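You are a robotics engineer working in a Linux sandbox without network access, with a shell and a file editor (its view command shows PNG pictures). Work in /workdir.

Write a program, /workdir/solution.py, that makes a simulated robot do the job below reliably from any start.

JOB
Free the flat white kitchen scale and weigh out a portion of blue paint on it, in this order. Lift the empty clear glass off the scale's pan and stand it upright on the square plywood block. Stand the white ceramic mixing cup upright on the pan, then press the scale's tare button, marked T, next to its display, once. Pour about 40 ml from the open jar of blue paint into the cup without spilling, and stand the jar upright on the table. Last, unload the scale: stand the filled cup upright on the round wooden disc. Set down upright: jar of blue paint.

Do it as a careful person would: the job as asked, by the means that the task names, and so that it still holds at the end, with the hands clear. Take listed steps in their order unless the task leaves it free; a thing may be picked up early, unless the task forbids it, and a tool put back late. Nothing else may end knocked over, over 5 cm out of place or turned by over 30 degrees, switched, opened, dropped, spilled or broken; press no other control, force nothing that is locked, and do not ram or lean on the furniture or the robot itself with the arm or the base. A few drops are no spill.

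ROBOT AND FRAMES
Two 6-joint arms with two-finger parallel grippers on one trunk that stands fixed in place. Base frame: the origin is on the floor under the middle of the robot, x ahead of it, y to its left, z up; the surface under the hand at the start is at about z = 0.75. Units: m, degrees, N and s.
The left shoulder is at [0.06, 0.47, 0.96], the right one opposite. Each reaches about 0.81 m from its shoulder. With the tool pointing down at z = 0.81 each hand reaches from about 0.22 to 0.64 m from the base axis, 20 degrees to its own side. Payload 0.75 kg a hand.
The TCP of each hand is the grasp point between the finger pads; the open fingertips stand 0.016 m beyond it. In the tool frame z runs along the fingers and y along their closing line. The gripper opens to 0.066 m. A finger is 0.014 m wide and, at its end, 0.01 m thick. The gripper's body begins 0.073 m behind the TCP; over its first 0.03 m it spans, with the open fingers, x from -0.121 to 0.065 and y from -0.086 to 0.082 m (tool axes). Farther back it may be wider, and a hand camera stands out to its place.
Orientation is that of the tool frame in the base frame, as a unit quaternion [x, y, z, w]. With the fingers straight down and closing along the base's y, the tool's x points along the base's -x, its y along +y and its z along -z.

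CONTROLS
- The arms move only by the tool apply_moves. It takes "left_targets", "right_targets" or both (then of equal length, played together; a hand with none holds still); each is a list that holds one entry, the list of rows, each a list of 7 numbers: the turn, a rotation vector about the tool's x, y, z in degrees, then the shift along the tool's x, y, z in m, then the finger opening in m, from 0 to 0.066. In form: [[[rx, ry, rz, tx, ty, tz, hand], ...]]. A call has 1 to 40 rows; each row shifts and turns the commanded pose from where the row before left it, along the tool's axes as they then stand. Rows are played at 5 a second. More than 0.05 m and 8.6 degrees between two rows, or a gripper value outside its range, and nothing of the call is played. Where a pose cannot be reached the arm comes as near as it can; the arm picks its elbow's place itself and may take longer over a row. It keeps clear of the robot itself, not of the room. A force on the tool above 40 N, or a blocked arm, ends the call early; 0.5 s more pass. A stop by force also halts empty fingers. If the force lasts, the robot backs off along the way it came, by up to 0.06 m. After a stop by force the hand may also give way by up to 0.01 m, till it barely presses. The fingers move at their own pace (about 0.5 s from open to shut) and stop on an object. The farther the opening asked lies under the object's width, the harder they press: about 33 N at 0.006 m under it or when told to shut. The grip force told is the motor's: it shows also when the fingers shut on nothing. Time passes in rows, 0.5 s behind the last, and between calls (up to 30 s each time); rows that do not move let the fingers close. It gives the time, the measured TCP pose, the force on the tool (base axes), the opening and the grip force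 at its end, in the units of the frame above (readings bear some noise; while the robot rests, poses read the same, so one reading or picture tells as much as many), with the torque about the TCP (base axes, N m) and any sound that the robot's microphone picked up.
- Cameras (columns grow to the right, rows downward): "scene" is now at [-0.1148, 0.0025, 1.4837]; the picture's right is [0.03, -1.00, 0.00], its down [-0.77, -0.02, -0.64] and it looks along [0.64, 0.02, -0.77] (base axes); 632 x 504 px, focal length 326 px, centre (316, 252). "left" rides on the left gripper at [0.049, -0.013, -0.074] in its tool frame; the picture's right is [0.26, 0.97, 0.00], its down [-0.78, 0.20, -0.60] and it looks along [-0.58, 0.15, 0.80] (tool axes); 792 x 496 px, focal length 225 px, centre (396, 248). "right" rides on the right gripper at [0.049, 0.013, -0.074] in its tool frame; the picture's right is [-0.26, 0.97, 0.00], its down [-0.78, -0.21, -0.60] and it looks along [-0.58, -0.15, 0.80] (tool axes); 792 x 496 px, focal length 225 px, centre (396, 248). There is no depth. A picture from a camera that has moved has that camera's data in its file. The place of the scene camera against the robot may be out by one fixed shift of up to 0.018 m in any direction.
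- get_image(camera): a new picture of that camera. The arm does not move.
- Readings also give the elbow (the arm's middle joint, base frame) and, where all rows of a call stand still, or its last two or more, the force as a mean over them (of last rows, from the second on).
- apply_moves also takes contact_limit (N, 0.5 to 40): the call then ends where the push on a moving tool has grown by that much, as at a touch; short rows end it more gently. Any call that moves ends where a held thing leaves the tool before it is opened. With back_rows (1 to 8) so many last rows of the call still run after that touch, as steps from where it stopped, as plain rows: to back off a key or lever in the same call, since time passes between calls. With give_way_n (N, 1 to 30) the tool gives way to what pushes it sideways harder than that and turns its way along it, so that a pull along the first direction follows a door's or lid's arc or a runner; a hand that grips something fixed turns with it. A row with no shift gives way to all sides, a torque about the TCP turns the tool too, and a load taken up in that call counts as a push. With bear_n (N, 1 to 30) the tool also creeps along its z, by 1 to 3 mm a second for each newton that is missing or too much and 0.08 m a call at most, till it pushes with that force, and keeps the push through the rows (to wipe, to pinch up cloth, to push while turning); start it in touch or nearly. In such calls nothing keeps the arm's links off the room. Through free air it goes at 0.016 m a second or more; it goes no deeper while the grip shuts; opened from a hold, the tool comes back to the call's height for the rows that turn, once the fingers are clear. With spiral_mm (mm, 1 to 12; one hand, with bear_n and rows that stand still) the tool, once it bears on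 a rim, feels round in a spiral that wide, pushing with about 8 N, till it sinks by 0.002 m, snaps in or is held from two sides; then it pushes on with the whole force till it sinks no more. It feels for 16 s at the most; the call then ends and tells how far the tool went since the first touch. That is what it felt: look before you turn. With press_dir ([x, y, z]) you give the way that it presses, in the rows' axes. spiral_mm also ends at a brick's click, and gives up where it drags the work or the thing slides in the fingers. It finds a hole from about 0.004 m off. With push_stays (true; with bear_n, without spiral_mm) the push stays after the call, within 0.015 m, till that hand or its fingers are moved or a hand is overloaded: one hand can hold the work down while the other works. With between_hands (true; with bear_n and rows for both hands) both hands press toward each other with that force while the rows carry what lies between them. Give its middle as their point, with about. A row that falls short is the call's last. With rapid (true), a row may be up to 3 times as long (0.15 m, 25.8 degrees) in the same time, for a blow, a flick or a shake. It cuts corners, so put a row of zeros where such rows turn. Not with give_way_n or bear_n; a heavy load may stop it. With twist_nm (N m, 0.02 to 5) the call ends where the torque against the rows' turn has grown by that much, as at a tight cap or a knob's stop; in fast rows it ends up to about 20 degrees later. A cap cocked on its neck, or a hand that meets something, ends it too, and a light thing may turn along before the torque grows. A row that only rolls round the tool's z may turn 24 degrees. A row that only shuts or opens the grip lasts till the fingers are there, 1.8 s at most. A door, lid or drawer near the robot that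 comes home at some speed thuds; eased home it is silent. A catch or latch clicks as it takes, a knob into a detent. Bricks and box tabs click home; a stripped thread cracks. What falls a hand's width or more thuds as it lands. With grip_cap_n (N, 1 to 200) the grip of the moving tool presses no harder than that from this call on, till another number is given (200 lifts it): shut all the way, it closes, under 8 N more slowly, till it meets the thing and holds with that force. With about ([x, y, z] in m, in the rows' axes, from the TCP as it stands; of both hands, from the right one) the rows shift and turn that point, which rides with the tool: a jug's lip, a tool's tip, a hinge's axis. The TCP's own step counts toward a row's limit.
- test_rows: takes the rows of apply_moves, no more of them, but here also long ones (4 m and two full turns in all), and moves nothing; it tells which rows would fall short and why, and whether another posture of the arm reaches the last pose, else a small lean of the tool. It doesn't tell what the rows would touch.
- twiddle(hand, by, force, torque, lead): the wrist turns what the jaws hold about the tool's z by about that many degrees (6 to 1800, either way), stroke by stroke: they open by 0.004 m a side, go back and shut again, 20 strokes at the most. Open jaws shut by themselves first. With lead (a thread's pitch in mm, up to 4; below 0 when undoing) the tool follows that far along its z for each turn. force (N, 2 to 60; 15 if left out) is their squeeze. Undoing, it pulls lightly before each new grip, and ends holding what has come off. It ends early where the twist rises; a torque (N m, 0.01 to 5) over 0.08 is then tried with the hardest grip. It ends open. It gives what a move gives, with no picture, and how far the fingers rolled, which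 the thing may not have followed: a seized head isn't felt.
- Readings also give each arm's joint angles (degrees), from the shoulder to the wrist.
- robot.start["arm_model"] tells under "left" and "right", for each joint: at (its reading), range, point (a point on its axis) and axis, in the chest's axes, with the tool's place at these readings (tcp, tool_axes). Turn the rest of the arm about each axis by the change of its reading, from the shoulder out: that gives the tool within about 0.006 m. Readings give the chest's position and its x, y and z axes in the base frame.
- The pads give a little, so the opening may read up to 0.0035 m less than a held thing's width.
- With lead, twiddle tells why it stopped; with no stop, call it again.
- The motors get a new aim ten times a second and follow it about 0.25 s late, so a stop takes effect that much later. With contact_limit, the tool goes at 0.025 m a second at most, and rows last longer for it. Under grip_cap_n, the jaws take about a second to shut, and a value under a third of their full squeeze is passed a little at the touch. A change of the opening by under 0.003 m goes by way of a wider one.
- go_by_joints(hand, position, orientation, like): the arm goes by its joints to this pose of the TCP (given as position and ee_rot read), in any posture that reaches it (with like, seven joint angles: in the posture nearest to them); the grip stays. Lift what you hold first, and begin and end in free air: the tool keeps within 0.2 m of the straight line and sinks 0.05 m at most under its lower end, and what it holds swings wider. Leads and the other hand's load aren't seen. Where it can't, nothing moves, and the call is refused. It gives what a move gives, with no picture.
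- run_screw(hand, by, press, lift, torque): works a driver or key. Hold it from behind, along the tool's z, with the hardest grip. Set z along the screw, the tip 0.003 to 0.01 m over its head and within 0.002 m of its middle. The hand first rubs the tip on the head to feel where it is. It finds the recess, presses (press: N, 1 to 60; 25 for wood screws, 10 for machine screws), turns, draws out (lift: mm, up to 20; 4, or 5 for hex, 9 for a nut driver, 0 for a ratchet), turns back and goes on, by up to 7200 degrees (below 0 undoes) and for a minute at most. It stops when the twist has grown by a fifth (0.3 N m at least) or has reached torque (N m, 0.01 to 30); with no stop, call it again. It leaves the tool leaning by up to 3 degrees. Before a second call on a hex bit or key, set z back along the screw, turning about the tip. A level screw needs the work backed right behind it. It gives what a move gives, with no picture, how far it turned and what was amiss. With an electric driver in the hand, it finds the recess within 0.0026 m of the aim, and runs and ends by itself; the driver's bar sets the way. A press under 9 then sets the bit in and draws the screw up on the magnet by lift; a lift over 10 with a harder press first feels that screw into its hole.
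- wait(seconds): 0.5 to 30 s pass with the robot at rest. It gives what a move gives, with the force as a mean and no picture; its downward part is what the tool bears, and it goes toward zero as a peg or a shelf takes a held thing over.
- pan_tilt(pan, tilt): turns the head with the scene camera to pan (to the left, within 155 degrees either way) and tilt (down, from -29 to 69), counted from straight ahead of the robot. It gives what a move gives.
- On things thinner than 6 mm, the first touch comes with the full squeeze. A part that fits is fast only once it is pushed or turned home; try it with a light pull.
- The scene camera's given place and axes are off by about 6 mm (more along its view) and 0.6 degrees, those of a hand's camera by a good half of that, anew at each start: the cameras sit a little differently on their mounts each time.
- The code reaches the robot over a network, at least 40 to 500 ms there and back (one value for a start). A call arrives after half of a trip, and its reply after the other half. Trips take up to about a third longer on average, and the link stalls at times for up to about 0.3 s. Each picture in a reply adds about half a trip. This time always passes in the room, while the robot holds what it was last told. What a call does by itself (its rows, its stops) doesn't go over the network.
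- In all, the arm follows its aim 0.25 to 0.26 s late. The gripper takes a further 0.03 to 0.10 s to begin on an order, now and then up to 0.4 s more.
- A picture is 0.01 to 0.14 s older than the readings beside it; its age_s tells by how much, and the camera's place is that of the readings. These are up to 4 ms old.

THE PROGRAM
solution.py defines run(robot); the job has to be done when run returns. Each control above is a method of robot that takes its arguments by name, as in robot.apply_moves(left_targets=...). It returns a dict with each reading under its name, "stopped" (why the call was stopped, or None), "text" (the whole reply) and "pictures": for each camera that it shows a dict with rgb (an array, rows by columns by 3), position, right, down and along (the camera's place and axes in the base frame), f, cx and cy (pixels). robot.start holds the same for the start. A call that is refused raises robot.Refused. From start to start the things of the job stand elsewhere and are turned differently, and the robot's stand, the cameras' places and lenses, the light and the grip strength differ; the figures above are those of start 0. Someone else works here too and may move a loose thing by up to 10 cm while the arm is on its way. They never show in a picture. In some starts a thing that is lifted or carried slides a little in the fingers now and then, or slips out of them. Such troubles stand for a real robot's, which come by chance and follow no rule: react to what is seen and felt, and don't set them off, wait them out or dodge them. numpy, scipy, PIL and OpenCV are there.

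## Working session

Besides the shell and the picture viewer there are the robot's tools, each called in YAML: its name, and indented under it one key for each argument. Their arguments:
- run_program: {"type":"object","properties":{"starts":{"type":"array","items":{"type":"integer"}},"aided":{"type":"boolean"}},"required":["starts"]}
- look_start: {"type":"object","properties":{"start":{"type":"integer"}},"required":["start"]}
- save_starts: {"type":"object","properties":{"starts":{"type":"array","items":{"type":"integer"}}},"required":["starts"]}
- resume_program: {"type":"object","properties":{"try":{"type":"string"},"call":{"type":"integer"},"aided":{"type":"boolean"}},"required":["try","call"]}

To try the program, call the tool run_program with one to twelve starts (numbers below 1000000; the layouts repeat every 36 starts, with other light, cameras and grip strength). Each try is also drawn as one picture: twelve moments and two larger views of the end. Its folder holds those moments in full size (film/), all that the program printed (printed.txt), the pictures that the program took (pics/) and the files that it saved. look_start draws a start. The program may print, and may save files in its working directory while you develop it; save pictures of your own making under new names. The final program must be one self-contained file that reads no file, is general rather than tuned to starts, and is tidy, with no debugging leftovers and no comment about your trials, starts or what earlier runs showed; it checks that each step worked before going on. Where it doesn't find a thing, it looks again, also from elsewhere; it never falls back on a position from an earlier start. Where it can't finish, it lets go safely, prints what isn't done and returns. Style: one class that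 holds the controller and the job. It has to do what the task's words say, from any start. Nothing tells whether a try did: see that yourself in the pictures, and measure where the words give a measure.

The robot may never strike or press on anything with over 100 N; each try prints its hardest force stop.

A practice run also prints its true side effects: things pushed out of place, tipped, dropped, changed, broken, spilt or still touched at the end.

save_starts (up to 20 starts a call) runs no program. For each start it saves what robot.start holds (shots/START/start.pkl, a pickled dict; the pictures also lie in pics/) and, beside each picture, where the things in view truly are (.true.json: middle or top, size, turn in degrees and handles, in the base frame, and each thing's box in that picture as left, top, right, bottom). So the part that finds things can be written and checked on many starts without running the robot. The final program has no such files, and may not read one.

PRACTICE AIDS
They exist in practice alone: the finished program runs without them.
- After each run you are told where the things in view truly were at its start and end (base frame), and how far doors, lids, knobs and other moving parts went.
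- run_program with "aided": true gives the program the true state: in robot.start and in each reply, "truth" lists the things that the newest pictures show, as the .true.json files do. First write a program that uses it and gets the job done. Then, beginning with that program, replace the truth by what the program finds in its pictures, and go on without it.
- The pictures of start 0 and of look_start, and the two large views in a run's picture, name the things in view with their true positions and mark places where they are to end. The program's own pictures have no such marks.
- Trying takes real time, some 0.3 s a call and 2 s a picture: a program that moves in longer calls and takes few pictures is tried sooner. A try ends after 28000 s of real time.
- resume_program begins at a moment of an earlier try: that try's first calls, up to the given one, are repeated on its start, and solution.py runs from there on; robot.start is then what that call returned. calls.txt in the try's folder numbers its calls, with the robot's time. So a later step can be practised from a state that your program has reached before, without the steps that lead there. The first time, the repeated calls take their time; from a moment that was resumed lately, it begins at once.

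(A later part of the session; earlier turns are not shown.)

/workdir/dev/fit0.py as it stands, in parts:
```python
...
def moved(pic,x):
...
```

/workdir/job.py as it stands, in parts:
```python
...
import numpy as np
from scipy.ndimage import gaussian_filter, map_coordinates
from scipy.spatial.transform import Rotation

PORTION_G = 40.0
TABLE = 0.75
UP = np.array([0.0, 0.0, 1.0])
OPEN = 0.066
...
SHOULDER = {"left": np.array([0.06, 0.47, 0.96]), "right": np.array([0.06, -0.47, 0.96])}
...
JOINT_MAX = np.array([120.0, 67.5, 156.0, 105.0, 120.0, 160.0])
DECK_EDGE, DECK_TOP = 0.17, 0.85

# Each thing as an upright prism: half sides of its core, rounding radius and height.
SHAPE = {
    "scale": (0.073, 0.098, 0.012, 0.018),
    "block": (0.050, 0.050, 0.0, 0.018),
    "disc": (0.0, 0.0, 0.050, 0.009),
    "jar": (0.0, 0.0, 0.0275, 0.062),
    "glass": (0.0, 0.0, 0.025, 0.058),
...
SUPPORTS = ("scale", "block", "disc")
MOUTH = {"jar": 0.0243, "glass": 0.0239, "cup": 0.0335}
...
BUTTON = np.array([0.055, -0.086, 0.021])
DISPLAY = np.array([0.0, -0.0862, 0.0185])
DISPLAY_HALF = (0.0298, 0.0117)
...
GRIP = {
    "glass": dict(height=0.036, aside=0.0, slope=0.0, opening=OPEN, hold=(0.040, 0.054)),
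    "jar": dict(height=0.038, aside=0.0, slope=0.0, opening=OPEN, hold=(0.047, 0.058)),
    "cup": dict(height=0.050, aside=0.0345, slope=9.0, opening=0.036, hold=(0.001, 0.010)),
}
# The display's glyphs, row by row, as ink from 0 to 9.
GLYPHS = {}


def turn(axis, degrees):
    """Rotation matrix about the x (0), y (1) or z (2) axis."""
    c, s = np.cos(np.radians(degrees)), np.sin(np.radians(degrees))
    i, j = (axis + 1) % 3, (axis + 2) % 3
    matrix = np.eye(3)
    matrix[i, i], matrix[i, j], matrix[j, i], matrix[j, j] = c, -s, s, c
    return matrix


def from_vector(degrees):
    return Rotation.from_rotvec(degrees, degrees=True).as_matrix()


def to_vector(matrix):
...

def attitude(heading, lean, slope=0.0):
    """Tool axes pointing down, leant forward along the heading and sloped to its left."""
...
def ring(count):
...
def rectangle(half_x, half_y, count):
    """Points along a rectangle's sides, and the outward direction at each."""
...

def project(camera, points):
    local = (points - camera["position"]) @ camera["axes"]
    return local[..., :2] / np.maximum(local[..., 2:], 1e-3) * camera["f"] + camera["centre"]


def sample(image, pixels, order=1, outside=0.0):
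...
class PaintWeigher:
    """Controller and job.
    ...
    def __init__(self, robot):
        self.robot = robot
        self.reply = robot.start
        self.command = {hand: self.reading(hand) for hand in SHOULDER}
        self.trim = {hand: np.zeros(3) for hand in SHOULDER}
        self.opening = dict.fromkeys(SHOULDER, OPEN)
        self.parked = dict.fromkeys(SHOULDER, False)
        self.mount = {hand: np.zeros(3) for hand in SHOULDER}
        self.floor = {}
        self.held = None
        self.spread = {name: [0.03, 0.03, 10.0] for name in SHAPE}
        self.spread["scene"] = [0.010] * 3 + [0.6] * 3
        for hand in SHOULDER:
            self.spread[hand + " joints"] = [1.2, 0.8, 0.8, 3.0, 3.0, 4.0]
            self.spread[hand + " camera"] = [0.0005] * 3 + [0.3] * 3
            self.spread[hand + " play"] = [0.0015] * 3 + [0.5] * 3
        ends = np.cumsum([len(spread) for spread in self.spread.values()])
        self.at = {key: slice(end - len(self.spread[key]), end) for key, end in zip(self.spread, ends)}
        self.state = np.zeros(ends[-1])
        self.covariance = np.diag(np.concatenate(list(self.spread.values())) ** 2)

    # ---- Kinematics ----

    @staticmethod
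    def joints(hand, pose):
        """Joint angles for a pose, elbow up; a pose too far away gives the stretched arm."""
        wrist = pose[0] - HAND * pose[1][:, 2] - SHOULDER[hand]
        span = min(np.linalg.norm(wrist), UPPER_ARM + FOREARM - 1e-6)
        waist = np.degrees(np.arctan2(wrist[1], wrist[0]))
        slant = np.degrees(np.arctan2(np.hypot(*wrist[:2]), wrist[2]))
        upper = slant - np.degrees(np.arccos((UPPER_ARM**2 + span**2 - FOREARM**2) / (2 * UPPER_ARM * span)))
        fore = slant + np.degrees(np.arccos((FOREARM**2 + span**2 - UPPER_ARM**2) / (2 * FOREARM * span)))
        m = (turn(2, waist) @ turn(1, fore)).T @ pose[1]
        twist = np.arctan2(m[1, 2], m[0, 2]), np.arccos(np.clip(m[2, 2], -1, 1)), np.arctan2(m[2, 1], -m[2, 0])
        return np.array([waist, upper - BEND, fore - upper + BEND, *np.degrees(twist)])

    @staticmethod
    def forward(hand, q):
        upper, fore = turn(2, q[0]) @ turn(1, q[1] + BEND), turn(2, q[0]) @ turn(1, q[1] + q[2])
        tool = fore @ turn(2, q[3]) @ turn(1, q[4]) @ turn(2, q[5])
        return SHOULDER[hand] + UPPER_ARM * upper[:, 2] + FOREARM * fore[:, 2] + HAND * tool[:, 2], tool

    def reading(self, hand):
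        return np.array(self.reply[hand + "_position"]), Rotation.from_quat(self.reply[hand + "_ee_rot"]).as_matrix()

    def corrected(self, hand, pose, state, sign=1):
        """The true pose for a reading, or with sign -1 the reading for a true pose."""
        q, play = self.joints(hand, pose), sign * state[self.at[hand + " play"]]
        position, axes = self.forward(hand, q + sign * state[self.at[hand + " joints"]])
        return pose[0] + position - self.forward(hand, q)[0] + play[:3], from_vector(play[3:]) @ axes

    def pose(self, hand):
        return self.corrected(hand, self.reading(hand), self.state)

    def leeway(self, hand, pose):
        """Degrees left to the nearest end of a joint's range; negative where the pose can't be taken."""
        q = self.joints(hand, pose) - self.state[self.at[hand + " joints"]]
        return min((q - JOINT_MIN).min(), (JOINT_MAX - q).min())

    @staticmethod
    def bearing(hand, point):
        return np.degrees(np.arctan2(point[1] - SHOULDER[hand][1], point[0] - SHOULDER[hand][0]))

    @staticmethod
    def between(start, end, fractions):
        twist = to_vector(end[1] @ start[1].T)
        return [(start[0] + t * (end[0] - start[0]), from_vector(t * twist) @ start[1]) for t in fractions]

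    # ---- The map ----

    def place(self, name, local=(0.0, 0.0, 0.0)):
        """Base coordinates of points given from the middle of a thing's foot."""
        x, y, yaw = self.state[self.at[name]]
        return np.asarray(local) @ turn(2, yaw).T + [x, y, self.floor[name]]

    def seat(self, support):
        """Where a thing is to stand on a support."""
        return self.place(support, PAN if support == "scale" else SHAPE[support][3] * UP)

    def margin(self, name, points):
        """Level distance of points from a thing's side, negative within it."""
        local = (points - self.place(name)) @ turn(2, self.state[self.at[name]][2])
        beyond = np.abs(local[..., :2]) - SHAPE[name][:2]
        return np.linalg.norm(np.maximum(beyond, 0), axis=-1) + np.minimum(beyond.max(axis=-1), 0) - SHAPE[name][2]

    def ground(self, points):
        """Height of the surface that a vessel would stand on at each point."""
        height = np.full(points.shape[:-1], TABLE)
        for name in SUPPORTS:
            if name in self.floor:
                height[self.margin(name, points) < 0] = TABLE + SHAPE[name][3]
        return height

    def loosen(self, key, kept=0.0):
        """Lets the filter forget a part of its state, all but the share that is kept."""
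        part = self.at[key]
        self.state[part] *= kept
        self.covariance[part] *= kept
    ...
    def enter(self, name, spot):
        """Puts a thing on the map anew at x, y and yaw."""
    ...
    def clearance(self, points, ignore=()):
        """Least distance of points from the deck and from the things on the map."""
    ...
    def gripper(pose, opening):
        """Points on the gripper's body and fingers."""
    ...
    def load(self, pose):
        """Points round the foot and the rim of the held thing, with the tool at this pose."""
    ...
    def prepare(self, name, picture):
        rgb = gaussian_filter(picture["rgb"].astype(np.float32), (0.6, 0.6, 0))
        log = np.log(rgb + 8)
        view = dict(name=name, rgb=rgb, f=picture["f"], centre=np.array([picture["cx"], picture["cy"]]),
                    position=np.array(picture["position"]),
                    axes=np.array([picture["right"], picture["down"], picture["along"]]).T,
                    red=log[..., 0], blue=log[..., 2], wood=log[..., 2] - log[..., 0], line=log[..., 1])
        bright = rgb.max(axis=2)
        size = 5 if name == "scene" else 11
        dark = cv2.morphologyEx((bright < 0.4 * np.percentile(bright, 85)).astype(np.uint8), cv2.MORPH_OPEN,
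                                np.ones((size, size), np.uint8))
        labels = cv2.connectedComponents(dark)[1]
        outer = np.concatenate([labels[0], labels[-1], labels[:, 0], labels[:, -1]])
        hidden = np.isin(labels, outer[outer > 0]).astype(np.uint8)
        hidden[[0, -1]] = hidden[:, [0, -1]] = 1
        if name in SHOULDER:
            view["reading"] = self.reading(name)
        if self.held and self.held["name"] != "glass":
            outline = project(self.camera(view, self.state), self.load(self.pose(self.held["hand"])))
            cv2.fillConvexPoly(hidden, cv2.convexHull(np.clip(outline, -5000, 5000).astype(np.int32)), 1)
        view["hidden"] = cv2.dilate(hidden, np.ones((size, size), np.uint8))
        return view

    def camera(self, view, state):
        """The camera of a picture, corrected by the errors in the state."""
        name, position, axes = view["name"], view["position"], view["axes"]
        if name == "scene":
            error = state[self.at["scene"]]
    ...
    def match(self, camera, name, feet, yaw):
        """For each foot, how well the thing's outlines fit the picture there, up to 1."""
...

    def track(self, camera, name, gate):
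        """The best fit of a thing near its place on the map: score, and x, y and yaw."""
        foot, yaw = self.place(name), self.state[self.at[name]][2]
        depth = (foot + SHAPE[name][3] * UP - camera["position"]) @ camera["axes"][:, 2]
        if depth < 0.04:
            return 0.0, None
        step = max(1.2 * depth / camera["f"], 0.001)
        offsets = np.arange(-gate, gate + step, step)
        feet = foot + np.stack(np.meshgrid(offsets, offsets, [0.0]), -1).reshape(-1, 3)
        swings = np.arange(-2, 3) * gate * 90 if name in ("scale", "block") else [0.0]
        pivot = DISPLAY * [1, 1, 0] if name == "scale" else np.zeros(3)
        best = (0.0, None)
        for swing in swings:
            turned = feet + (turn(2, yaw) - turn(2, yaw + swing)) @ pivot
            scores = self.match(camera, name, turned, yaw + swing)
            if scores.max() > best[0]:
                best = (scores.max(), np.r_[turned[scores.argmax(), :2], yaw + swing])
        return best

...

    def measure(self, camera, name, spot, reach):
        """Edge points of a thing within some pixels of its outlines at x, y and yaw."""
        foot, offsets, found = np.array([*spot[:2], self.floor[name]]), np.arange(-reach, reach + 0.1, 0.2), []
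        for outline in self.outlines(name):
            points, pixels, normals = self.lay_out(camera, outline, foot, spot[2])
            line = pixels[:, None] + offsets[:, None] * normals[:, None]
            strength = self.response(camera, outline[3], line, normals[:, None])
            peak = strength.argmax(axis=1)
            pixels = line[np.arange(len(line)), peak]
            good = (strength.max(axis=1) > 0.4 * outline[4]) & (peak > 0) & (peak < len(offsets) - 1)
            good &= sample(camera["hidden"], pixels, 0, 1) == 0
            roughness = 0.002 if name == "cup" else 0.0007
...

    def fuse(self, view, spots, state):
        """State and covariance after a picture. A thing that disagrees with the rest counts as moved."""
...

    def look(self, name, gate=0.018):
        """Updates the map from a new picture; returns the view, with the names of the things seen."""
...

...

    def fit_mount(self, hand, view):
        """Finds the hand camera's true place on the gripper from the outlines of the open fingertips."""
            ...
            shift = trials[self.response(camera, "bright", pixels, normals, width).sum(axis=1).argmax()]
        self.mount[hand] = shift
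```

View /tmp/m.png

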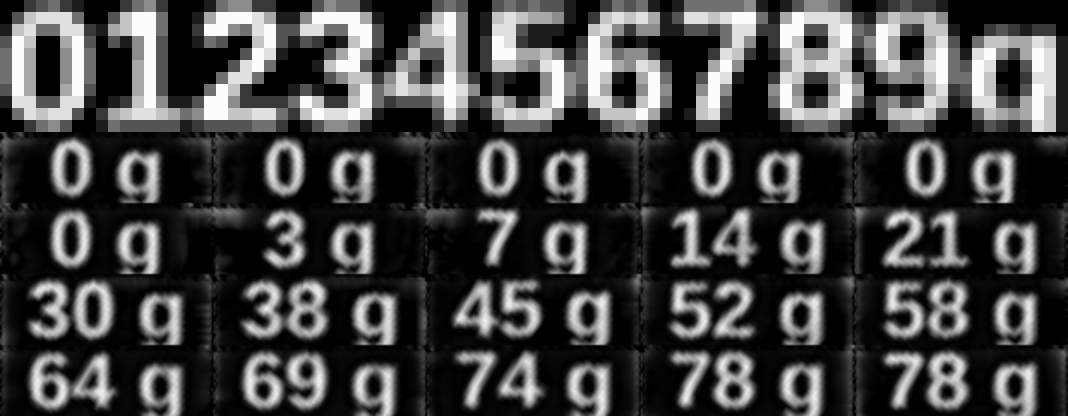

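```bash
cd /workdir; cat > /tmp/edit1.py <<'E'
import re
s=open('job.py').read()
def sub(a,b):
    global s
    assert s.count(a)==1,(s.count(a),a); s=s.replace(a,b)
def cut(a,b,new):
    global s
    i=s.index(a); j=s.index(b,i); s=s[:i]+new+s[j:]
sub("from scipy.ndimage import gaussian_filter, map_coordinates\n","from scipy.ndimage import gaussian_filter, grey_closing, map_coordinates, maximum_filter\nfrom scipy.spatial.distance import cdist\n")
sub("DECK_EDGE, DECK_TOP = 0.17, 0.85\n","""DECK_EDGE, DECK_TOP = 0.17, 0.85
PARK = {"left": np.array([0.30, 0.55, 1.02]), "right": np.array([0.30, -0.50, 1.02])}
POURING_GRIP = ("left", 45, 1)
""")
sub('height=0.050, aside=0.0345','height=0.046, aside=0.034')
sub("GLYPHS = {}\n",'''GLYPHS = {
    "0": "00234210 03788840 17844882 39700693 49600594 49600594 49600594 39600693 18833881 04878830 00245300",
    "1": "00245200 03799400 16799400 03159300 00059300 00069300 00069300 00069300 01279511 26788764 14333331",
    "2": "01455220 16999861 29954893 14300793 00003981 00038940 00488400 04972000 39952222 59977884 23333442",
    "3": "00354410 15999961 38844993 13201793 00036961 00179930 00035772 13100694 49722794 27988971 01355410",
    "4": "00003430 00027950 00168950 00466850 03733850 16502850 58414962 68768985 23335972 00003850 00001310",
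    "5": "03434331 17876651 18831110 29821100 29966751 27754893 02100595 02000595 37512793 16878850 01444300",
    "6": "00243410 02787861 07852551 29610100 39745520 49965872 49710694 39600595 28831794 03777961 00245410",
    "7": "14444451 38878994 13324882 00004850 00028720 00069500 00398100 00595000 00793000 01782000 00220000",
    "8": "01355420 16988872 29933894 29701793 16855871 05878860 28722684 59500596 49612794 16877861 01344310",
    "9": "01232210 15766750 39832771 59600683 49601794 27855894 03554794 00100682 14523871 04778730 00344200",
    " ": "0000 0000 0000 0000 0000 0000 0000 0000 0000 0000 0000",
    "g": "000000000 000000000 002321220 047766871 189526981 398103981 497002881 397103981 288326971 047656971 013213871",
}
''')
sub("        self.trim = {hand: np.zeros(3) for hand in SHOULDER}\n","")
sub("        self.floor = {}\n","        self.lens = {}\n        self.oriented = set()\n        self.floor = {}\n        self.overview = None\n        self.pressed = False\n        self.poured = 0\n")
cut("    @staticmethod\n    def between","    # ---- The map",'''    def between(self, hand, start, end, fractions):
        """Poses on an arc round the shoulder, which keeps what is held upright, or else by the joints."""
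        if not self.held and np.linalg.norm(end[0] - start[0]) > 0.15:
            first, last = self.joints(hand, start), self.joints(hand, end)
            return [self.forward(hand, first + t * (last - first)) for t in fractions]
        swing = self.bearing(hand, end[0]) - self.bearing(hand, start[0])
        first, last = start[0] - SHOULDER[hand], turn(2, -swing) @ (end[0] - SHOULDER[hand])
        twist = to_vector(turn(2, -swing) @ end[1] @ start[1].T)
        return [(SHOULDER[hand] + turn(2, t * swing) @ (first + t * (last - first)),
                 turn(2, t * swing) @ from_vector(t * twist) @ start[1]) for t in fractions]

''')
sub('''        view["hidden"] = cv2.dilate(hidden, np.ones((size, size), np.uint8))
        return view
''','''        view["hidden"] = cv2.dilate(hidden, np.ones((size, size), np.uint8))
        table = project(self.camera(view, self.state), grid((0.2, 0.7), (-0.3, 0.45), 0.01))
        table = table[sample(view["hidden"], table, 0, 1) == 0].astype(int)
        white = np.percentile(rgb[table[:, 1], table[:, 0]], 75, axis=0) if len(table) else 255
        view["tint"] = np.moveaxis(rgb / white, 2, 0)
        return view
''')
sub("def project(camera",'''def grid(xs, ys, step, z=TABLE):
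    return np.stack(np.meshgrid(np.arange(*xs, step), np.arange(*ys, step), [z]), -1).reshape(-1, 3)


def project(camera''')
cut("    def track(","    def measure(",'''    @staticmethod
    def likely(camera, name, feet):
        """Which feet show the thing's colours; for the scale they stand for its button's foot."""
        red, green, blue = camera["tint"]
        wood, paint, dark = red > 1.07 * blue, blue > 1.9 * green, blue < 0.3
        grey = (blue < 0.9) & (red > 0.6 * blue) & ~wood & ~dark

        def share(mask, radius, height=SHAPE[name][3]):
            pixels = project(camera, feet[:, None] + radius * np.vstack([0.8 * ring(8), 0.35 * ring(4)]) + height * UP)
            shown = sample(camera["hidden"], pixels, 0, 1) == 0
            return (sample(mask.astype(np.uint8), pixels, 0) * shown).sum(axis=1) / np.maximum(shown.sum(axis=1), 2)

        if name == "scale":
            return (share(red < 0.7, 0.006, BUTTON[2]) > 0.4) & (share(red > 0.7, 0.045) > 0.55)
        if name in SUPPORTS:
            return share(wood, 0.055) > 0.5
        if name == "glass":
            return share(red < 0.5, MOUTH[name]) < 0.3
        painted, plain = share(paint, MOUTH[name]), share(grey, MOUTH[name])
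        if name == "jar":
            return (painted > 0.05) & (plain > 0.05)
        return (plain > 0.3) & (painted + plain > 0.55)

    def grain(self, camera, point):
        """The spacing of trial places that suits a camera's distance from a point."""
        return max(1.2 * (point - camera["position"]) @ camera["axes"][:, 2] / camera["f"], 0.001)

    def best(self, camera, name, feet, yaws, pivot):
        """The best fit of a thing with a pivot point over one of these feet: score, and x, y and yaw."""
        fits = [(0.0, None)]
        for yaw in yaws if len(feet) else []:
            turned = feet - turn(2, yaw) @ (pivot * [1, 1, 0])
            scores = self.match(camera, name, turned, yaw)
            fits.append((scores.max(), np.r_[turned[scores.argmax(), :2], yaw]))
        return max(fits, key=lambda fit: fit[0])

    def track(self, camera, name, gate):
        """The best fit of a thing near its place on the map."""
        pivot = DISPLAY if name == "scale" else np.zeros(3)
        middle, yaw = self.place(name, pivot * [1, 1, 0]), self.state[self.at[name]][2]
        feet = middle + grid((-gate, gate), (-gate, gate), self.grain(camera, middle + SHAPE[name][3] * UP), 0.0)
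        if name != "scale":
            feet = feet[self.likely(camera, name, feet)]
        return self.best(camera, name, feet, yaw + np.arange(-2, 3) * gate * 90 if SHAPE[name][0] else [0.0], pivot)

    def search(self, camera, name, seen):
        """The best fit of a thing round its last place, else anywhere in reach, apart from those seen."""
        areas = [((0.16, 0.80), (-0.42, 0.60))]
        if name in self.floor or (name == "glass" and "scale" in self.floor):
            x, y, _ = self.place(name) if name in self.floor else self.seat("scale")
            areas = [((x - size, x + size), (y - size, y + size)) for size in (0.04, 0.14)] + areas
        for xs, ys in areas:
            middle = np.array([np.mean(xs), np.mean(ys), TABLE])
            feet = grid(xs, ys, max(self.grain(camera, middle), np.ptp(ys) / 350))
            if name not in SUPPORTS:
                feet[:, 2] = self.ground(feet)
            feet = feet[sample(camera["hidden"], project(camera, feet + SHAPE[name][3] * UP), 0, 1) == 0]
            for other in seen:
                if (other in SUPPORTS) == (name in SUPPORTS):
                    feet = feet[self.margin(other, feet) > 0.015]
            yaws = {"scale": range(-180, 180, 3), "block": range(0, 90, 4)}.get(name, [0])
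            fit = self.best(camera, name, feet[self.likely(camera, name, feet)], yaws, BUTTON * (name == "scale"))
            if fit[0] > (0.4 if name == "glass" and np.ptp(xs) < 0.1 else 0.6):
                return fit[1]
        return None

''')
cut("    def look(","    def fit_mount(",'''    def look(self, eye, wanted=()):
        """Updates the map from a new picture, searching for wanted things that are not in their places."""
        view, state, covariance = self.view(eye), self.state, self.covariance
        for gate in (0.018,) if eye in self.oriented else (0.045, 0.018):
            camera = self.camera(view, state)
            fits = {name: self.track(camera, name, gate) for name in self.floor if name != "glass" or gate < 0.03}
            spots = {name: spot for name, (score, spot) in fits.items() if score > 0.5}
            if spots:
                state, covariance = self.fuse(view, spots, state)
        self.state, self.covariance = state, covariance
        camera, found = self.camera(view, state), {}
        for name in SHAPE:
            spot = self.search(camera, name, [*spots, *found]) if name in wanted and name not in spots else None
            if spot is not None:
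                self.enter(name, spot)
                found[name] = spot
        if found:
            self.state, self.covariance = self.fuse(view, found, self.state)
        view["seen"] = {*spots, *found}
        if len(view["seen"]) > 1:
            self.oriented.add(eye)
        if eye == "scene":
            self.overview = view
        return view

    def read_display(self, view):
        """The grams that the scale shows in a picture, or None where it can't be read."""
        if "scale" not in view["seen"]:
            return None
        face = grid((-0.029, 0.0292), (-0.00725, 0.012), 0.0005, 0.0).reshape(39, 117, 3)[::-1]
        shade = sample(view["rgb"][..., 1], project(self.camera(view, self.state), self.place("scale", DISPLAY + face)))
        ink = grey_closing(shade, (13, 13)) - shade
        ink /= gaussian_filter(maximum_filter(ink, (39, 17)) + 10, 4)
        glyphs = {sign: np.array([list(row) for row in rows.split()], np.float32) for sign, rows in GLYPHS.items()}
        scores = []
        for grams in range(200):
            text = np.hstack([glyphs[sign] for sign in f"{grams} g"])
            text = cv2.resize(np.pad(text, ((0, 0), ((37 - text.shape[1]) // 2,) * 2)), None, fx=3, fy=3)
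            scores.append(cv2.matchTemplate(ink, text, cv2.TM_CCOEFF_NORMED).max())
        return int(np.argmax(scores)) if max(scores) > 0.75 else None

''')
sub("        self.mount[hand] = shift\n","        self.mount[hand] = shift\n        self.lens[hand] = dict(camera, position=camera[\"position\"] + shift)\n")
s+='''
    # ---- Moving ----

    def play(self, hand, commands):
        """Sends commanded poses as rows; a call that ends early or falls short is a trouble."""
        rows = np.array([[*to_vector(a[1].T @ b[1]), *(a[1].T @ (b[0] - a[0])), self.opening[hand]]
                         for a, b in zip([self.command[hand], *commands], commands)])
        way = np.linalg.norm(rows[:, :3], axis=1).sum() / 60 + np.linalg.norm(rows[:, 3:6], axis=1).sum() / 0.3
        self.loosen(hand + " play", np.exp(-way))
        self.command[hand], self.parked[hand] = commands[-1], False
        for first in range(0, len(rows), 40):
            self.reply = self.robot.apply_moves(**{hand + "_targets": [rows[first:first + 40].tolist()]})
            if self.reply["stopped"] or "out of reach" in self.reply["text"]:
                self.command[hand] = self.reading(hand)
                raise RuntimeError(f"the {hand} hand was stopped ({self.reply['stopped'] or 'out of reach'})")
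        if self.held and not self.holds():
            raise RuntimeError(f"the {self.held['name']} has left the fingers")

    def glide(self, hand, goal, pace, arch=0.0):
        """Takes the command to a goal, easing in and out."""
        probe = self.between(hand, self.command[hand], goal, np.linspace(0, 1, 9))
        need = max(max(np.linalg.norm(b[0] - a[0]) / 0.028, np.linalg.norm(to_vector(a[1].T @ b[1])) / 5.3)
                   for a, b in zip(probe, probe[1:]))
        times = np.linspace(0, 1, int(np.ceil((8 * need + arch / 0.02) / pace)) + 2)[1:]
        fractions = times**2 * (3 - 2 * times)
        poses = self.between(hand, self.command[hand], goal, fractions)
        self.play(hand, [(p + arch * np.sin(np.pi * t) * UP, axes) for (p, axes), t in zip(poses, fractions)])

    def move(self, hand, pose, pace=0.5, arch=0.0):
        self.glide(hand, self.corrected(hand, pose, self.state, -1), pace, arch)

    def nudge(self, hand, pose, pace=0.4):
        """Moves the command by what the hand lacks of a pose, so that the joints' lag is made up for."""
        goal, now, command = self.corrected(hand, pose, self.state, -1), self.reading(hand), self.command[hand]
        lead = command[0] - now[0]
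        self.glide(hand, (goal[0] + lead * min(1, 0.03 / (np.linalg.norm(lead) + 1e-9)),
                          goal[1] @ now[1].T @ command[1]), pace)

    def settle(self, hand, pose, tolerance=(0.0015, 0.0015, 0.003)):
        """Nudges till the hand is within a tolerance of a pose."""
        for _ in range(5):
            self.nudge(hand, pose)
            if (np.abs(self.pose(hand)[0] - pose[0]) < tolerance).all():
                return
        if np.linalg.norm(self.pose(hand)[0] - pose[0]) > 0.008:
            raise RuntimeError(f"the {hand} hand does not get to its place")

    def set_fingers(self, hand, opening):
        if opening != self.opening[hand]:
            self.opening[hand] = opening
            self.play(hand, [self.command[hand]] * 2)

    def holds(self):
        low, high = GRIP[self.held["name"]]["hold"]
        return low < self.reply[self.held["hand"] + "_width"] < high

    def body(self, hand, pose):
        """Points on a gripper and on what it holds."""
        points = self.gripper(pose, self.opening[hand])
        return np.vstack([points, self.load(pose)]) if self.held and self.held["hand"] == hand else points

    def travel(self, hand, goal, alone=True):
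        """Goes from one free pose to another, over whatever stands between them."""
        if alone:
            self.park("left" if hand == "right" else "right")
        fractions = np.linspace(0.1, 0.9, 13)
        way = np.array([self.body(hand, pose) for pose in self.between(hand, self.pose(hand), goal, fractions)])
        for arch in np.arange(0, 0.07, 0.015):
            if self.clearance(way + arch * np.sin(np.pi * fractions)[:, None, None] * UP) > 0.035:
                break
        self.move(hand, goal, 0.6 if self.held and self.held["hand"] == hand else 1.0, arch)

    def park(self, hand):
        """Takes a hand out of the way and out of the head camera's view; what it holds stays upright."""
        if not self.parked[hand]:
            holding = self.held and self.held["hand"] == hand
            heading = self.bearing(hand, PARK[hand])
            if holding:
                _, lean, side = self.held["grip"]
                axes = self.grasp(self.held["name"], np.zeros(3), heading, lean, side)[1]
                self.travel(hand, (PARK[hand] + 0.45 * axes[:, 2] * [1, 1, 0] - 0.08 * UP, axes), alone=False)
            else:
                self.travel(hand, (PARK[hand], attitude(heading, 0)), alone=False)
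            self.parked[hand] = True

    def lookout(self, hand, axes, point, distance):
        """The pose with these axes that has a point in the clear part of the hand camera's picture."""
        return point - axes @ (self.lens[hand]["position"] * [1, 0, 1] + distance * np.array([-0.05, 0, 1])), axes

    @staticmethod
    def backed(pose, distance):
        """A pose drawn back, half along the fingers and half straight up."""
        way = UP - pose[1][:, 2]
        return pose[0] + distance * way / np.linalg.norm(way), pose[1]

    def feel_down(self, hand, pose, push, depth):
        """Lowers the hand onto a pose in small steps, till it stalls and presses with about this force."""
        self.settle(hand, (pose[0] + 0.024 * UP, pose[1]), (0.002, 0.002, 0.006))
        free = []
        for _ in range(26):
            before = self.pose(hand)[0]
            if before[2] < pose[0][2] - depth:
                break
            astray = (pose[0] - before) * [1, 1, 0] * (before[2] > pose[0][2] + 0.004)
            step = 0.6 * astray * (np.linalg.norm(astray) > 0.0012) - 0.003 * UP
            self.play(hand, [(self.command[hand][0] + step, self.command[hand][1])] * 3)
            force = self.reply[hand + "_ft_force"][2]
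            if before[2] - self.pose(hand)[0][2] > 0.0018:
                free.append(force)
                stalled = 0
            elif free:
                stalled += 1
                if stalled > 1 and force - np.median(free[-5:]) > push or stalled > 6:
                    return
        raise RuntimeError("nothing was felt where it should be")

    # ---- Planning ----

    @staticmethod
    def grasp(name, foot, heading, lean, side):
        """The pose in which a hand holds a thing that stands at this foot."""
        grip = GRIP[name]
        position = foot + grip["height"] * UP + side * grip["aside"] * turn(2, heading)[:, 1]
        return position, attitude(heading, lean, -side * grip["slope"])

    def hover(self, hand, name, foot, axes):
        """Where a hand stands to look at a thing before it takes it, or at its place before it sets it down."""
        return self.lookout(hand, axes, foot + 0.035 * UP, 0.20)

    def strain(self, hand, poses, gap=1.0):
        """A cost that grows as poses near the ends of the joints' ranges and as a gap to other things closes."""
        leeway = min(self.leeway(hand, pose) for pose in poses)
        return 4 / leeway + 0.01 / (gap - 0.003) if leeway > 1 and gap > 0.004 else np.inf

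    def stances(self, name, foot):
        """For each grip (hand, lean and side), the cost and heading of its best way to a thing at this foot."""
        stances = {}
        for grip in product(SHOULDER, (0, 10, 20, 30, 38, 45), (1, -1) if GRIP[name]["aside"] else (1,)):
            hand, lean, side = grip
            options = [(np.inf, None)]
            for offset in range(-60, 61, 12) if np.linalg.norm((foot - SHOULDER[hand])[:2]) < 0.78 else []:
                heading = self.bearing(hand, foot) + offset
                pose = self.grasp(name, foot, heading, lean, side)
                poses = [pose, self.backed(pose, 0.055), self.hover(hand, name, foot, pose[1])]
                if self.strain(hand, poses) < np.inf:
                    gap = self.clearance(self.gripper(pose, GRIP[name]["opening"]), ignore=[name])
                    wanted = 40 if grip == POURING_GRIP else 0
                    options.append((self.strain(hand, poses, gap) + 0.006 * (lean + abs(offset - wanted)), heading))
            stances[grip] = min(options, key=lambda option: option[0])
        return stances

    def vacant(self, name, spots):
        """The spots that lie on bare table, well clear of the other things."""
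        radius, camera = SHAPE[name][2], self.camera(self.overview, self.state)
        patch = project(camera, spots[:, None] + (radius + 0.02) * np.vstack([ring(16), 0.6 * ring(8)]))
        bare = sample(camera["tint"][0], patch).min(axis=1) > 0.5
        gaps = np.min([self.margin(other, spots) for other in self.floor if other != name], axis=0)
        return spots[bare & (gaps > radius + 0.03)]

    def plan(self, name, goal, wanted=None):
        """The next carry toward a goal: grip, heading to take the thing, and place and heading to set it down.

        Where no one grip serves both ends, the thing is set down on the table in between.
        """
        here = {self.held["grip"]: (0.0, None)} if self.held else self.stances(name, self.place(name))
        there = wanted or self.stances(name, goal)

        def carry(start, end):
            return min(((start[grip][0] + end.get(grip, (np.inf,))[0], grip) for grip in start))

        cost, grip = carry(here, there)
        if cost < np.inf:
            return grip, here[grip][1], goal, there[grip][1]
        relays = [(np.inf, None)]
        for spot in self.vacant(name, grid((0.27, 0.48), (-0.16, 0.13), 0.04)):
            via = self.stances(name, spot)
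            cost, grip = carry(here, via)
            relays.append((cost + carry(via, there)[0], (grip, here[grip][1], spot, via[grip][1])))
        cost, relay = min(relays, key=lambda option: option[0])
        if cost == np.inf:
            raise RuntimeError(f"no hand can carry the {name} where it is to go")
        return relay

    def pouring(self, heading, tilt):
        """The pose that holds the jar's lip over the cup at a tilt, with its wall clear of the cup's rim."""
        radius, height, angle = MOUTH["jar"], SHAPE["jar"][3], np.radians(max(tilt, 1))
        lip = self.place("cup", SHAPE["cup"][3] * UP) + 0.002 * turn(2, heading)[:, 0]
        lip[2] += 0.014 + max(0.0, min(height * np.cos(angle), (SHAPE["cup"][2] + 0.002) / np.tan(angle)))
        lip_from_tcp = turn(2, heading) @ turn(1, tilt) @ [radius, 0, height - GRIP["jar"]["height"]]
        return lip - lip_from_tcp, attitude(heading, POURING_GRIP[1] - tilt)

    def display_posts(self, avoided):
        """Poses from which the right hand sees the display, clear of some points, the best first."""
        corners, posts = self.place("scale", DISPLAY + rectangle(*DISPLAY_HALF, 2)[0]), []
        lens = self.lens["right"]
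        for heading, lean, azimuth, slant, distance in product(
                range(-15, 91, 15), (0, 12, 24, 36), (-130, -110, -90, -70), (25, 35, 45), (0.20, 0.24, 0.29)):
            axes = attitude(heading, lean)
            eye = corners.mean(axis=0) + distance * turn(2, azimuth) @ turn(1, slant) @ UP
            pose = eye - axes @ lens["position"], axes
            pixels = project(lens, (corners - pose[0]) @ axes)
            if (np.abs(pixels - [396, 98]) < [300, 68]).all() and pose[0][2] > 0.875 and self.leeway("right", pose) > 5:
                points = self.gripper(pose, OPEN)
                if cdist(points, avoided).min() > 0.04 and self.clearance(points) > 0.035:
                    posts.append((distance / np.sqrt(np.cos(np.radians(slant))) - 1e-4 * self.leeway("right", pose), pose))
        return [pose for _, pose in sorted(posts, key=lambda post: post[0])]

    # ---- Skills ----

    def visit(self, hand, point, wanted=()):
        """Looks at a point on the table with a hand's camera; returns the names of the things seen."""
        poses = [self.lookout(hand, attitude(self.bearing(hand, point) * share, lean), point, 0.30)
                 for share in (0.5, 1.0) for lean in (0, 15, 30, 45)]
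        self.travel(hand, next((pose for pose in poses if self.leeway(hand, pose) > 8), poses[-1]))
        return self.look(hand, wanted)["seen"]

    def find(self, *names):
        """Makes sure where things are: with the head, then with the hands from several places."""
        for hand in SHOULDER:
            self.park(hand)
        missing = set(names) - self.look("scene", set(SHAPE) - {self.held and self.held["name"]})["seen"]
        points = [self.place(name) for name in missing if name in self.floor]
        points += [self.seat("scale")] if "scale" in self.floor else []
        for point in points + [np.array([x, y, TABLE]) for y in (0.33, -0.12) for x in (0.24, 0.37, 0.50, 0.62)]:
            hand = "left" if point[1] > 0 else "right"
            if missing and not (self.held and self.held["hand"] == hand):
                missing -= self.visit(hand, point, missing)
        if missing:
            raise RuntimeError(f"can't find the {' or the '.join(sorted(missing))}")

    def confirm(self, hand, name):
        """Looks for a thing with a hand's camera, and from elsewhere if need be. True if it has stayed put."""
        before = self.place(name)
        if name in self.look(hand)["seen"]:
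            return np.linalg.norm(self.place(name) - before) < 0.02
        self.rise(hand)
        self.find(name)
        return False

    def rise(self, hand):
        """Draws a hand back till it is above all things."""
        pose = self.pose(hand)
        if pose[0][2] < 0.89:
            self.move(hand, self.backed(pose, 0.92 - pose[0][2]))

    def pick(self, name, grip, heading):
        """Takes a thing up, unless it turns out to have been moved."""
        hand, lean, side = grip

        def target():
            return self.grasp(name, self.place(name), heading, lean, side)

        self.opening[hand] = GRIP[name]["opening"]
        self.travel(hand, self.hover(hand, name, self.place(name), target()[1]))
        if not self.confirm(hand, name):
            return
        self.settle(hand, self.backed(target(), 0.055), (0.004, 0.004, 0.006))
        if not self.confirm(hand, name):
            return self.rise(hand)
        foot, pose = self.place(name), target()
        self.settle(hand, self.backed(pose, 0.046), (0.0015, 0.0015, 0.006))
        self.nudge(hand, self.backed(pose, 0.02))
        self.settle(hand, pose, (0.0025, 0.0025, 0.003))
        self.set_fingers(hand, 0.0)
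        self.held = dict(name=name, hand=hand, grip=grip, origin=foot, foot=(foot - pose[0]) @ pose[1], axes=pose[1].T)
        del self.floor[name]
        if not self.holds():
            raise RuntimeError(f"the fingers missed the {name}")
        self.move(hand, (pose[0] + 0.045 * UP, pose[1]), 0.3)
        self.move(hand, self.hover(hand, name, foot, pose[1]), 0.4)

    def put(self, foot, heading, support=None):
        """Sets the held thing down on a support or a spot of the table, unless the support has been moved."""
        name, (hand, lean, side) = self.held["name"], self.held["grip"]
        self.travel(hand, self.hover(hand, name, foot, self.grasp(name, foot, heading, lean, side)[1]))
        if support:
            if not self.confirm(hand, support):
                return
            foot = self.seat(support)
        pose = self.grasp(name, foot, heading, lean, side)
        self.nudge(hand, (pose[0] + 0.045 * UP, pose[1]))
        self.feel_down(hand, pose, 2.0, 0.008)
        pose = self.pose(hand)
        self.release()
        self.nudge(hand, self.backed(pose, 0.03), 0.3)
        self.move(hand, self.hover(hand, name, foot, pose[1]))
        self.confirm(hand, name)

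    def release(self):
        """Opens the fingers and notes the held thing under them."""
        held, self.held = self.held, None
        position, axes = self.pose(held["hand"])
        self.enter(held["name"], [*(position + axes @ held["foot"])[:2], 0.0])
        self.set_fingers(held["hand"], GRIP[held["name"]]["opening"])

    def stands_on(self, name, support):
        room = {"scale": 0.03, "block": 0.022, "disc": 0.018}[support]
        return name in self.floor and np.linalg.norm(self.place(name) - self.seat(support)) < room

    def carry(self, name, goal, support=None, wanted=None):
        """Takes the next step toward a goal; True once the thing is held as wanted."""
        grip, take, spot, drop = self.plan(name, goal, wanted)
        if not self.held:
            self.pick(name, grip, take)
        elif spot is not goal or not wanted:
            self.put(spot, drop, support if spot is goal else None)
        else:
            return True
        return False

    def set_aside(self):
        """Stands the held thing on the table, where it came from if that is free."""
        name, grip, origin = self.held["name"], self.held["grip"], self.held["origin"]
        spots = self.vacant(name, grid((0.25, 0.58), (-0.25, 0.42), 0.03))
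        spots = sorted(spots, key=lambda spot: np.linalg.norm(spot - origin))
        if min(self.margin(other, origin) for other in self.floor) > SHAPE[name][2] + 0.03:
            spots.insert(0, origin)
        for spot in spots:
            cost, heading = self.stances(name, spot)[grip]
            if cost < 2.5:
                return self.put(spot, heading)
        raise RuntimeError(f"there is no free place for the {name}")

    def weight(self, hand, least=0, most=199):
        """Reads the display till it shows something credible."""
        for _ in range(3):
            grams = self.read_display(self.look(hand))
            if grams is not None and least <= grams <= most:
                return grams
        raise RuntimeError("the scale's display can't be read")

    def recover(self):
        """After a trouble: lets go of what is no longer held, gets clear and looks at the table anew."""
        if self.held and not self.holds():
            self.release()
        for hand in SHOULDER:
            self.rise(hand)
        self.find()

    # ---- The job ----

    def survey(self):
        """Calibrates the cameras and finds the things."""
        if not self.lens:
            for hand in SHOULDER:
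                self.fit_mount(hand, self.view(hand))
        self.reply = self.robot.pan_tilt(pan=8, tilt=52)
        self.oriented.add("scene")
        self.find(*SHAPE)
        self.visit("right", (self.place("jar") + self.place("scale", DISPLAY)) / 2)
        self.visit("left", self.place("scale"))

    def transfer(self, name, support):
        for _ in range(10):
            if self.stands_on(name, support):
                return
            self.carry(name, self.seat(support), support)
        raise RuntimeError(f"the {name} does not get onto the {support}")

    def tare(self):
        """Presses the button with the shut fingertips, and again only if the scale hasn't taken it."""
        self.transfer("cup", "scale")
        hand, options = "left", []
        button = self.place("scale", BUTTON)
        for lean, offset in product(range(0, 41, 8), range(-45, 46, 15)):
            axes = attitude(self.bearing(hand, button) + offset, lean)
            poses = [(button + 0.016 * UP, axes), self.lookout(hand, axes, self.place("scale", DISPLAY), 0.18)]
            gap = self.clearance(self.gripper(poses[0], 0.0), ignore=["scale"])
            options.append((self.strain(hand, poses, gap) + 0.01 * lean + 0.004 * abs(offset), poses[1]))
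        cost, post = min(options, key=lambda option: option[0])
        if cost == np.inf:
            raise RuntimeError("the tare button is out of reach")
        self.opening[hand] = OPEN
        self.travel(hand, post)
        if not self.confirm(hand, "scale"):
            raise RuntimeError("the scale has been moved")
        if not self.pressed or self.weight(hand) > 1:
            tips = np.array([[0.009, 0.0, 0.016], [-0.0014, 0.0, 0.016]]) @ post[1].T
            tip = tips[tips[:, 2].argmin()] * 0.8 + tips.mean(axis=0) * 0.2
            self.settle(hand, (button - tip + 0.05 * UP, post[1]), (0.004, 0.004, 0.006))
            if not self.confirm(hand, "scale"):
                raise RuntimeError("the scale has been moved")
            self.set_fingers(hand, 0.0)
            self.pressed = True
            pose = self.place("scale", BUTTON) - tip, post[1]
            self.feel_down(hand, pose, 4.5, 0.010)
            self.move(hand, (pose[0] + 0.04 * UP, pose[1]))
            self.opening[hand] = OPEN
            self.move(hand, post)
            if self.weight(hand) > 1:
                raise RuntimeError("the scale does not show zero")

    def pour(self):
        """Tips the jar a little at a time while the right hand's camera reads the display."""
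        if self.poured >= PORTION_G - 4:
            return
        if not self.stands_on("cup", "scale"):
            if self.held and self.held["name"] == "jar":
                self.set_aside()
            self.transfer("cup", "scale")
        if not any(self.carry("jar", self.place("cup"), wanted={POURING_GRIP: (0.0, None)}) for _ in range(8)):
            raise RuntimeError("the jar does not get into the left hand")
        hand, tilts = POURING_GRIP[0], (0, 25, 50, 75)
        heading = min(range(-30, 31, 10), key=lambda heading: 0.004 * abs(heading) + self.strain(
            hand, [self.pouring(heading, tilt) for tilt in tilts]))
        self.travel(hand, self.hover(hand, "jar", self.place("cup", 0.04 * UP), self.pouring(heading, 0)[1]))
        if not self.confirm(hand, "cup"):
            raise RuntimeError("the cup has been moved")
        upright = self.pouring(heading, 0)
        self.move(hand, (upright[0] + 0.015 * UP, upright[1]))
        sweep = np.vstack([self.body(hand, self.pouring(heading, tilt)) for tilt in tilts])
        self.opening["right"] = OPEN
        for post in self.display_posts(sweep)[:40:8]:
            self.travel("right", post, alone=False)
            if self.read_display(self.look("right")) is not None:
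                break
        self.poured, tilt = self.weight("right", self.poured - 3, self.poured + 25), 0.0
        try:
            while self.poured < PORTION_G - 1.5:
                missing = PORTION_G - self.poured
                tilt += 12.0 if tilt < 30 else np.clip(missing / 9, 0.8, 3.0)
                if tilt > 95:
                    raise RuntimeError("the jar is empty")
                self.nudge(hand, self.pouring(heading, tilt), 0.4)
                if tilt > 30:
                    self.poured = self.weight("right", self.poured - 1, self.poured + 25)
        finally:
            for back in np.linspace(tilt, 0, 4)[1:]:
                position, axes = self.pouring(heading, back)
                self.move(hand, (position + 0.015 * UP, axes), 0.8)
        self.poured = self.weight("right", self.poured - 1, self.poured + 25)
        if self.poured < PORTION_G - 4:
            raise RuntimeError("the portion is short")

    def stand_jar(self):
        if self.held:
            self.park("right")
            self.look("scene")
            self.set_aside()
        self.find("jar")

    def check(self):
        """With the hands clear, makes sure that the vessels stand where they are to end."""
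        self.find("glass", "cup", "jar", "block", "disc")
        self.transfer("glass", "block")
        self.transfer("cup", "disc")
        for hand in SHOULDER:
            self.park(hand)

    def attempt(self, words, step):
        for again in range(4):
            try:
                if again:
                    self.recover()
                step()
                return True
            except (RuntimeError, self.robot.Refused) as trouble:
                print(f"Trouble ({words}): {trouble}")
        return False

    def give_up(self):
        """Leaves nothing in the hands and takes them clear."""
        self.recover()
        if self.held:
            self.set_aside()
        for hand in SHOULDER:
            self.park(hand)

    def run(self):
        steps = [("find the things", self.survey),
                 ("stand the glass on the block", lambda: self.transfer("glass", "block")),
                 ("stand the cup on the pan", lambda: self.transfer("cup", "scale")),
                 ("tare the scale", self.tare),
                 ("pour the paint", self.pour),
                 ("stand the jar on the table", self.stand_jar),
                 ("stand the cup on the disc", lambda: self.transfer("cup", "disc")),
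                 ("check the result", self.check)]
        while steps and self.attempt(*steps[0]):
            steps.pop(0)
        if steps:
            self.attempt("let go", self.give_up)
            print("Not done: " + "; ".join(words for words, _ in steps))
        else:
            print(f"Done, with {self.poured} g of paint in the cup.")


def run(robot):
    PaintWeigher(robot).run()
'''
open('job.py','w').write(s)
E
cp job.py /tmp/job_v0.py; python3 /tmp/edit1.py
cat > dev/t_scene.py <<'E'
import sys,time; sys.path[:0]=['/workdir','/workdir/dev']
import job,pickle,json,numpy as np
from job import *
NM={'scale':'kitchen scale','block':'plywood block','disc':'wooden disc','jar':'jar of blue paint','glass':'spare rinse glass','cup':'mixing cup'}
class Fake:
    def __init__(s,d): s.start=d
    def get_image(s,camera): return s.start
def shot(s):
    d=pickle.load(open(f'/workdir/shots/{s}/start.pkl','rb')); T={t['name']:t for c in('left','right','scene') for t in json.load(open(f'/workdir/shots/{s}/pics/000_{c}.true.json'))['things']}
    return d,T
if __name__=='__main__':
  for s in eval(sys.argv[1]):
    d,T=shot(s)
    j=PaintWeigher(Fake(d)); t0=time.time(); j.oriented.add('scene')
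    j.look('scene',SHAPE); t1=time.time()
    err=lambda n:np.linalg.norm(j.place(n)[:2]-T[NM[n]]['centre'][:2])*1000 if n in j.floor else -1
    a=' '.join(f"{err(n):.0f}" for n in SHAPE); b=''
    for h in SHOULDER:
        j.fit_mount(h,j.view(h)); v=j.look(h); b+=f" |{''.join(sorted(n[0] for n in v['seen']))} {np.round(j.mount[h]*1000).astype(int)}"
    print(s,a,b,' '.join(f'{err(n):.0f}' for n in SHAPE),f'{t1-t0:.0f}s {time.time()-t1:.0f}s',flush=True)
E
export OMP_NUM_THREADS=1; (python3 dev/t_scene.py "range(0,20)" > /tmp/a.txt 2>&1 & python3 dev/t_scene.py "range(20,40)" > /tmp/b.txt 2>&1; wait); cat /tmp/a.txt /tmp/b.txt
```

```text
0 1 6 7 7 4 7  |dgjs [ 2 -2 -2] |bj [-3 -2 -1] 13 13 15 16 11 8 5s 2s
1 22 13 30 18 22 616  |bdgs [ 1 -1  3] |bcj [-6  2  4] 16 10 24 14 16 612 5s 2s
2 15 14 23 20 13 13  |bcdgjs [ 1  2 -4] |bcgj [ 2  0 -2] 13 16 19 17 11 11 3s 2s
3 5 4 -1 1 8 14  |bcgj [-2 -1 -2] |bj [ 0 -1 -1] 3 7 -1 3 3 2 4s 2s
4 17 13 32 17 19 609  |bdgjs [ 0 -3  2] |bcgj [ 1 -2  2] 9 11 16 12 8 619 4s 2s
5 7 7 17 10 8 560  |dgjs [ 7 -3 -3] |bgjs [1 2 3] 10 7 17 12 9 562 5s 2s
6 25 27 29 26 22 21  |bcdgjs [-2  1  7] |bgj [4 5 2] 14 17 20 15 13 14 4s 2s
7 18 9 26 14 17 20  |cdgs [2 1 3] |bcgj [-2  0  2] 13 8 16 10 11 12 3s 2s
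8 9 5 14 8 9 12  |cdgjs [ 3 -1 -4] |bgj [ 1 -2 -2] 8 10 13 9 7 6 3s 2s
9 21 10 34 15 24 29  |cdgs [-2 -3  3] |bgj [ 0 -1  1] 17 5 24 8 16 18 3s 2s
10 11 9 25 5 10 11  |bcdgjs [ 2  0 -3] |bgj [ 3 -1 -3] 8 11 15 5 6 5 4s 2s
11 25 21 29 23 23 14  |dgjs [ 0 -3 -8] |bdgj [4 2 1] 17 17 16 17 15 7 2s 2s
12 6 7 17 6 10 619  |dgs [ 5 -3 -6] |bcdgj [-3  1  5] 3 9 2 5 2 630 4s 2s
13 17 16 28 24 21 19  |cdgjs [ 0 -1  2] |bdgj [-1 -4 -1] 10 9 13 12 9 9 3s 2s
14 12 4 24 7 15 748  |bgjs [-4 -3  7] |bcgj [-2  5  0] 4 3 13 2 6 749 3s 2s
15 232 9 23 17 30 10  |bcdg [-4  0  2] |bgjs [ 0  2 -3] 231 10 16 13 10 4 3s 1s
16 10 6 25 9 12 15  |bcdgjs [ 1 -2 -1] |bgjs [-1  1 -1] 5 3 19 3 6 10 4s 2s
17 11 12 25 16 15 15  |bcdgjs [1 4 0] |bcgjs [ 4 -3 -2] 10 12 18 14 11 11 5s 2s
18 20 23 35 20 20 15  |bcdgjs [ 3  1 -1] |bgj [4 1 2] 9 15 14 11 7 4 4s 2s
19 11 6 18 9 8 8  |bcdgjs [-3 -4  3] |bj [ 0  2 -2] 10 11 18 13 9 6 3s 2s
20 15 9 24 11 17 21  |bcdgj [ 3 -1 -6] |bcdj [0 3 0] 10 7 19 8 11 13 4s 2s
21 8 5 21 8 12 16  |bcdgjs [ 2  2 -1] |bgj [-1  0 -2] 5 3 13 4 5 9 5s 2s
22 19 21 30 23 21 19  |bcdgjs [-2  0  2] |bgj [-4 -2  3] 14 17 26 17 15 12 3s 2s
23 3 7 12 1 5 10  |cdg [-3 -2  4] |bdgj [ 2  2 -4] 8 5 19 7 11 14 5s 2s
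24 19 16 32 21 22 27  |bcdgjs [-2 -1  5] |bj [ 1 -2 -1] 16 14 26 18 17 20 3s 2s
25 8 13 13 10 9 10  |bcdgjs [-7 -2  7] |b [ 2 -1 -4] 5 12 10 8 5 5 4s 2s
26 22 19 32 24 23 21  |bcdgj [-1 -1 -3] |bgj [ 4 -2 -7] 15 14 26 17 15 13 4s 1s
27 23 23 31 23 23 21  |bcdgj [-2  4  1] |bg [-4  0 -2] 12 12 21 12 13 13 4s 2s
28 10 13 14 15 10 11  |cdgjs [-5  2  6] |bdgjs [2 2 3] 5 8 8 7 5 5 4s 2s
29 20 14 31 19 20 19  |cdgs [5 0 2] |bgj [ 5  0 -1] 22 14 28 16 13 27 3s 2s
30 10 9 25 5 12 15  |bcdgjs [-2  1  2] |bcgj [ 3  3 -5] 7 9 18 4 7 11 6s 2s
31 27 21 35 29 26 22  |cdgj [ 1  0 -2] |bj [-2 -5  2] 23 19 31 25 20 19 5s 2s
32 23 21 32 27 24 22  |bcdg [-7  2  3] |bgj [ 3 -2 -1] 18 21 26 23 15 13 3s 2s
33 21 12 33 21 23 655  |bdgj [ 1 -3  2] |bcgj [0 1 0] 19 17 26 21 18 654 2s 2s
34 12 18 16 17 9 5  |bcdgjs [-2 -2  2] |bgj [ 2  4 -1] 11 12 17 12 8 7 3s 2s
35 19 11 32 18 20 22  |dgjs [ 0 -1  3] |bdgj [-3 -1  1] 13 7 19 10 11 12 3s 2s
36 22 15 28 21 23 25  |cdjs [ 4 -2  0] |bgj [ 4  1 -3] 13 11 16 15 12 7 4s 2s
37 22 16 34 22 24 611  |bdgj [-1  0  1] |bcgj [-2  2 -1] 12 11 20 14 12 614 5s 2s
38 30 31 36 330 27 27  |bcdg [-1  3  5] |bc [ 0 -3  1] 14 14 21 309 12 13 4s 2s
39 21 24 25 21 20 759  |bdgj [-1 -2  5] |bcj [-4 -2 -3] 15 16 22 13 15 746 4s 2s
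```

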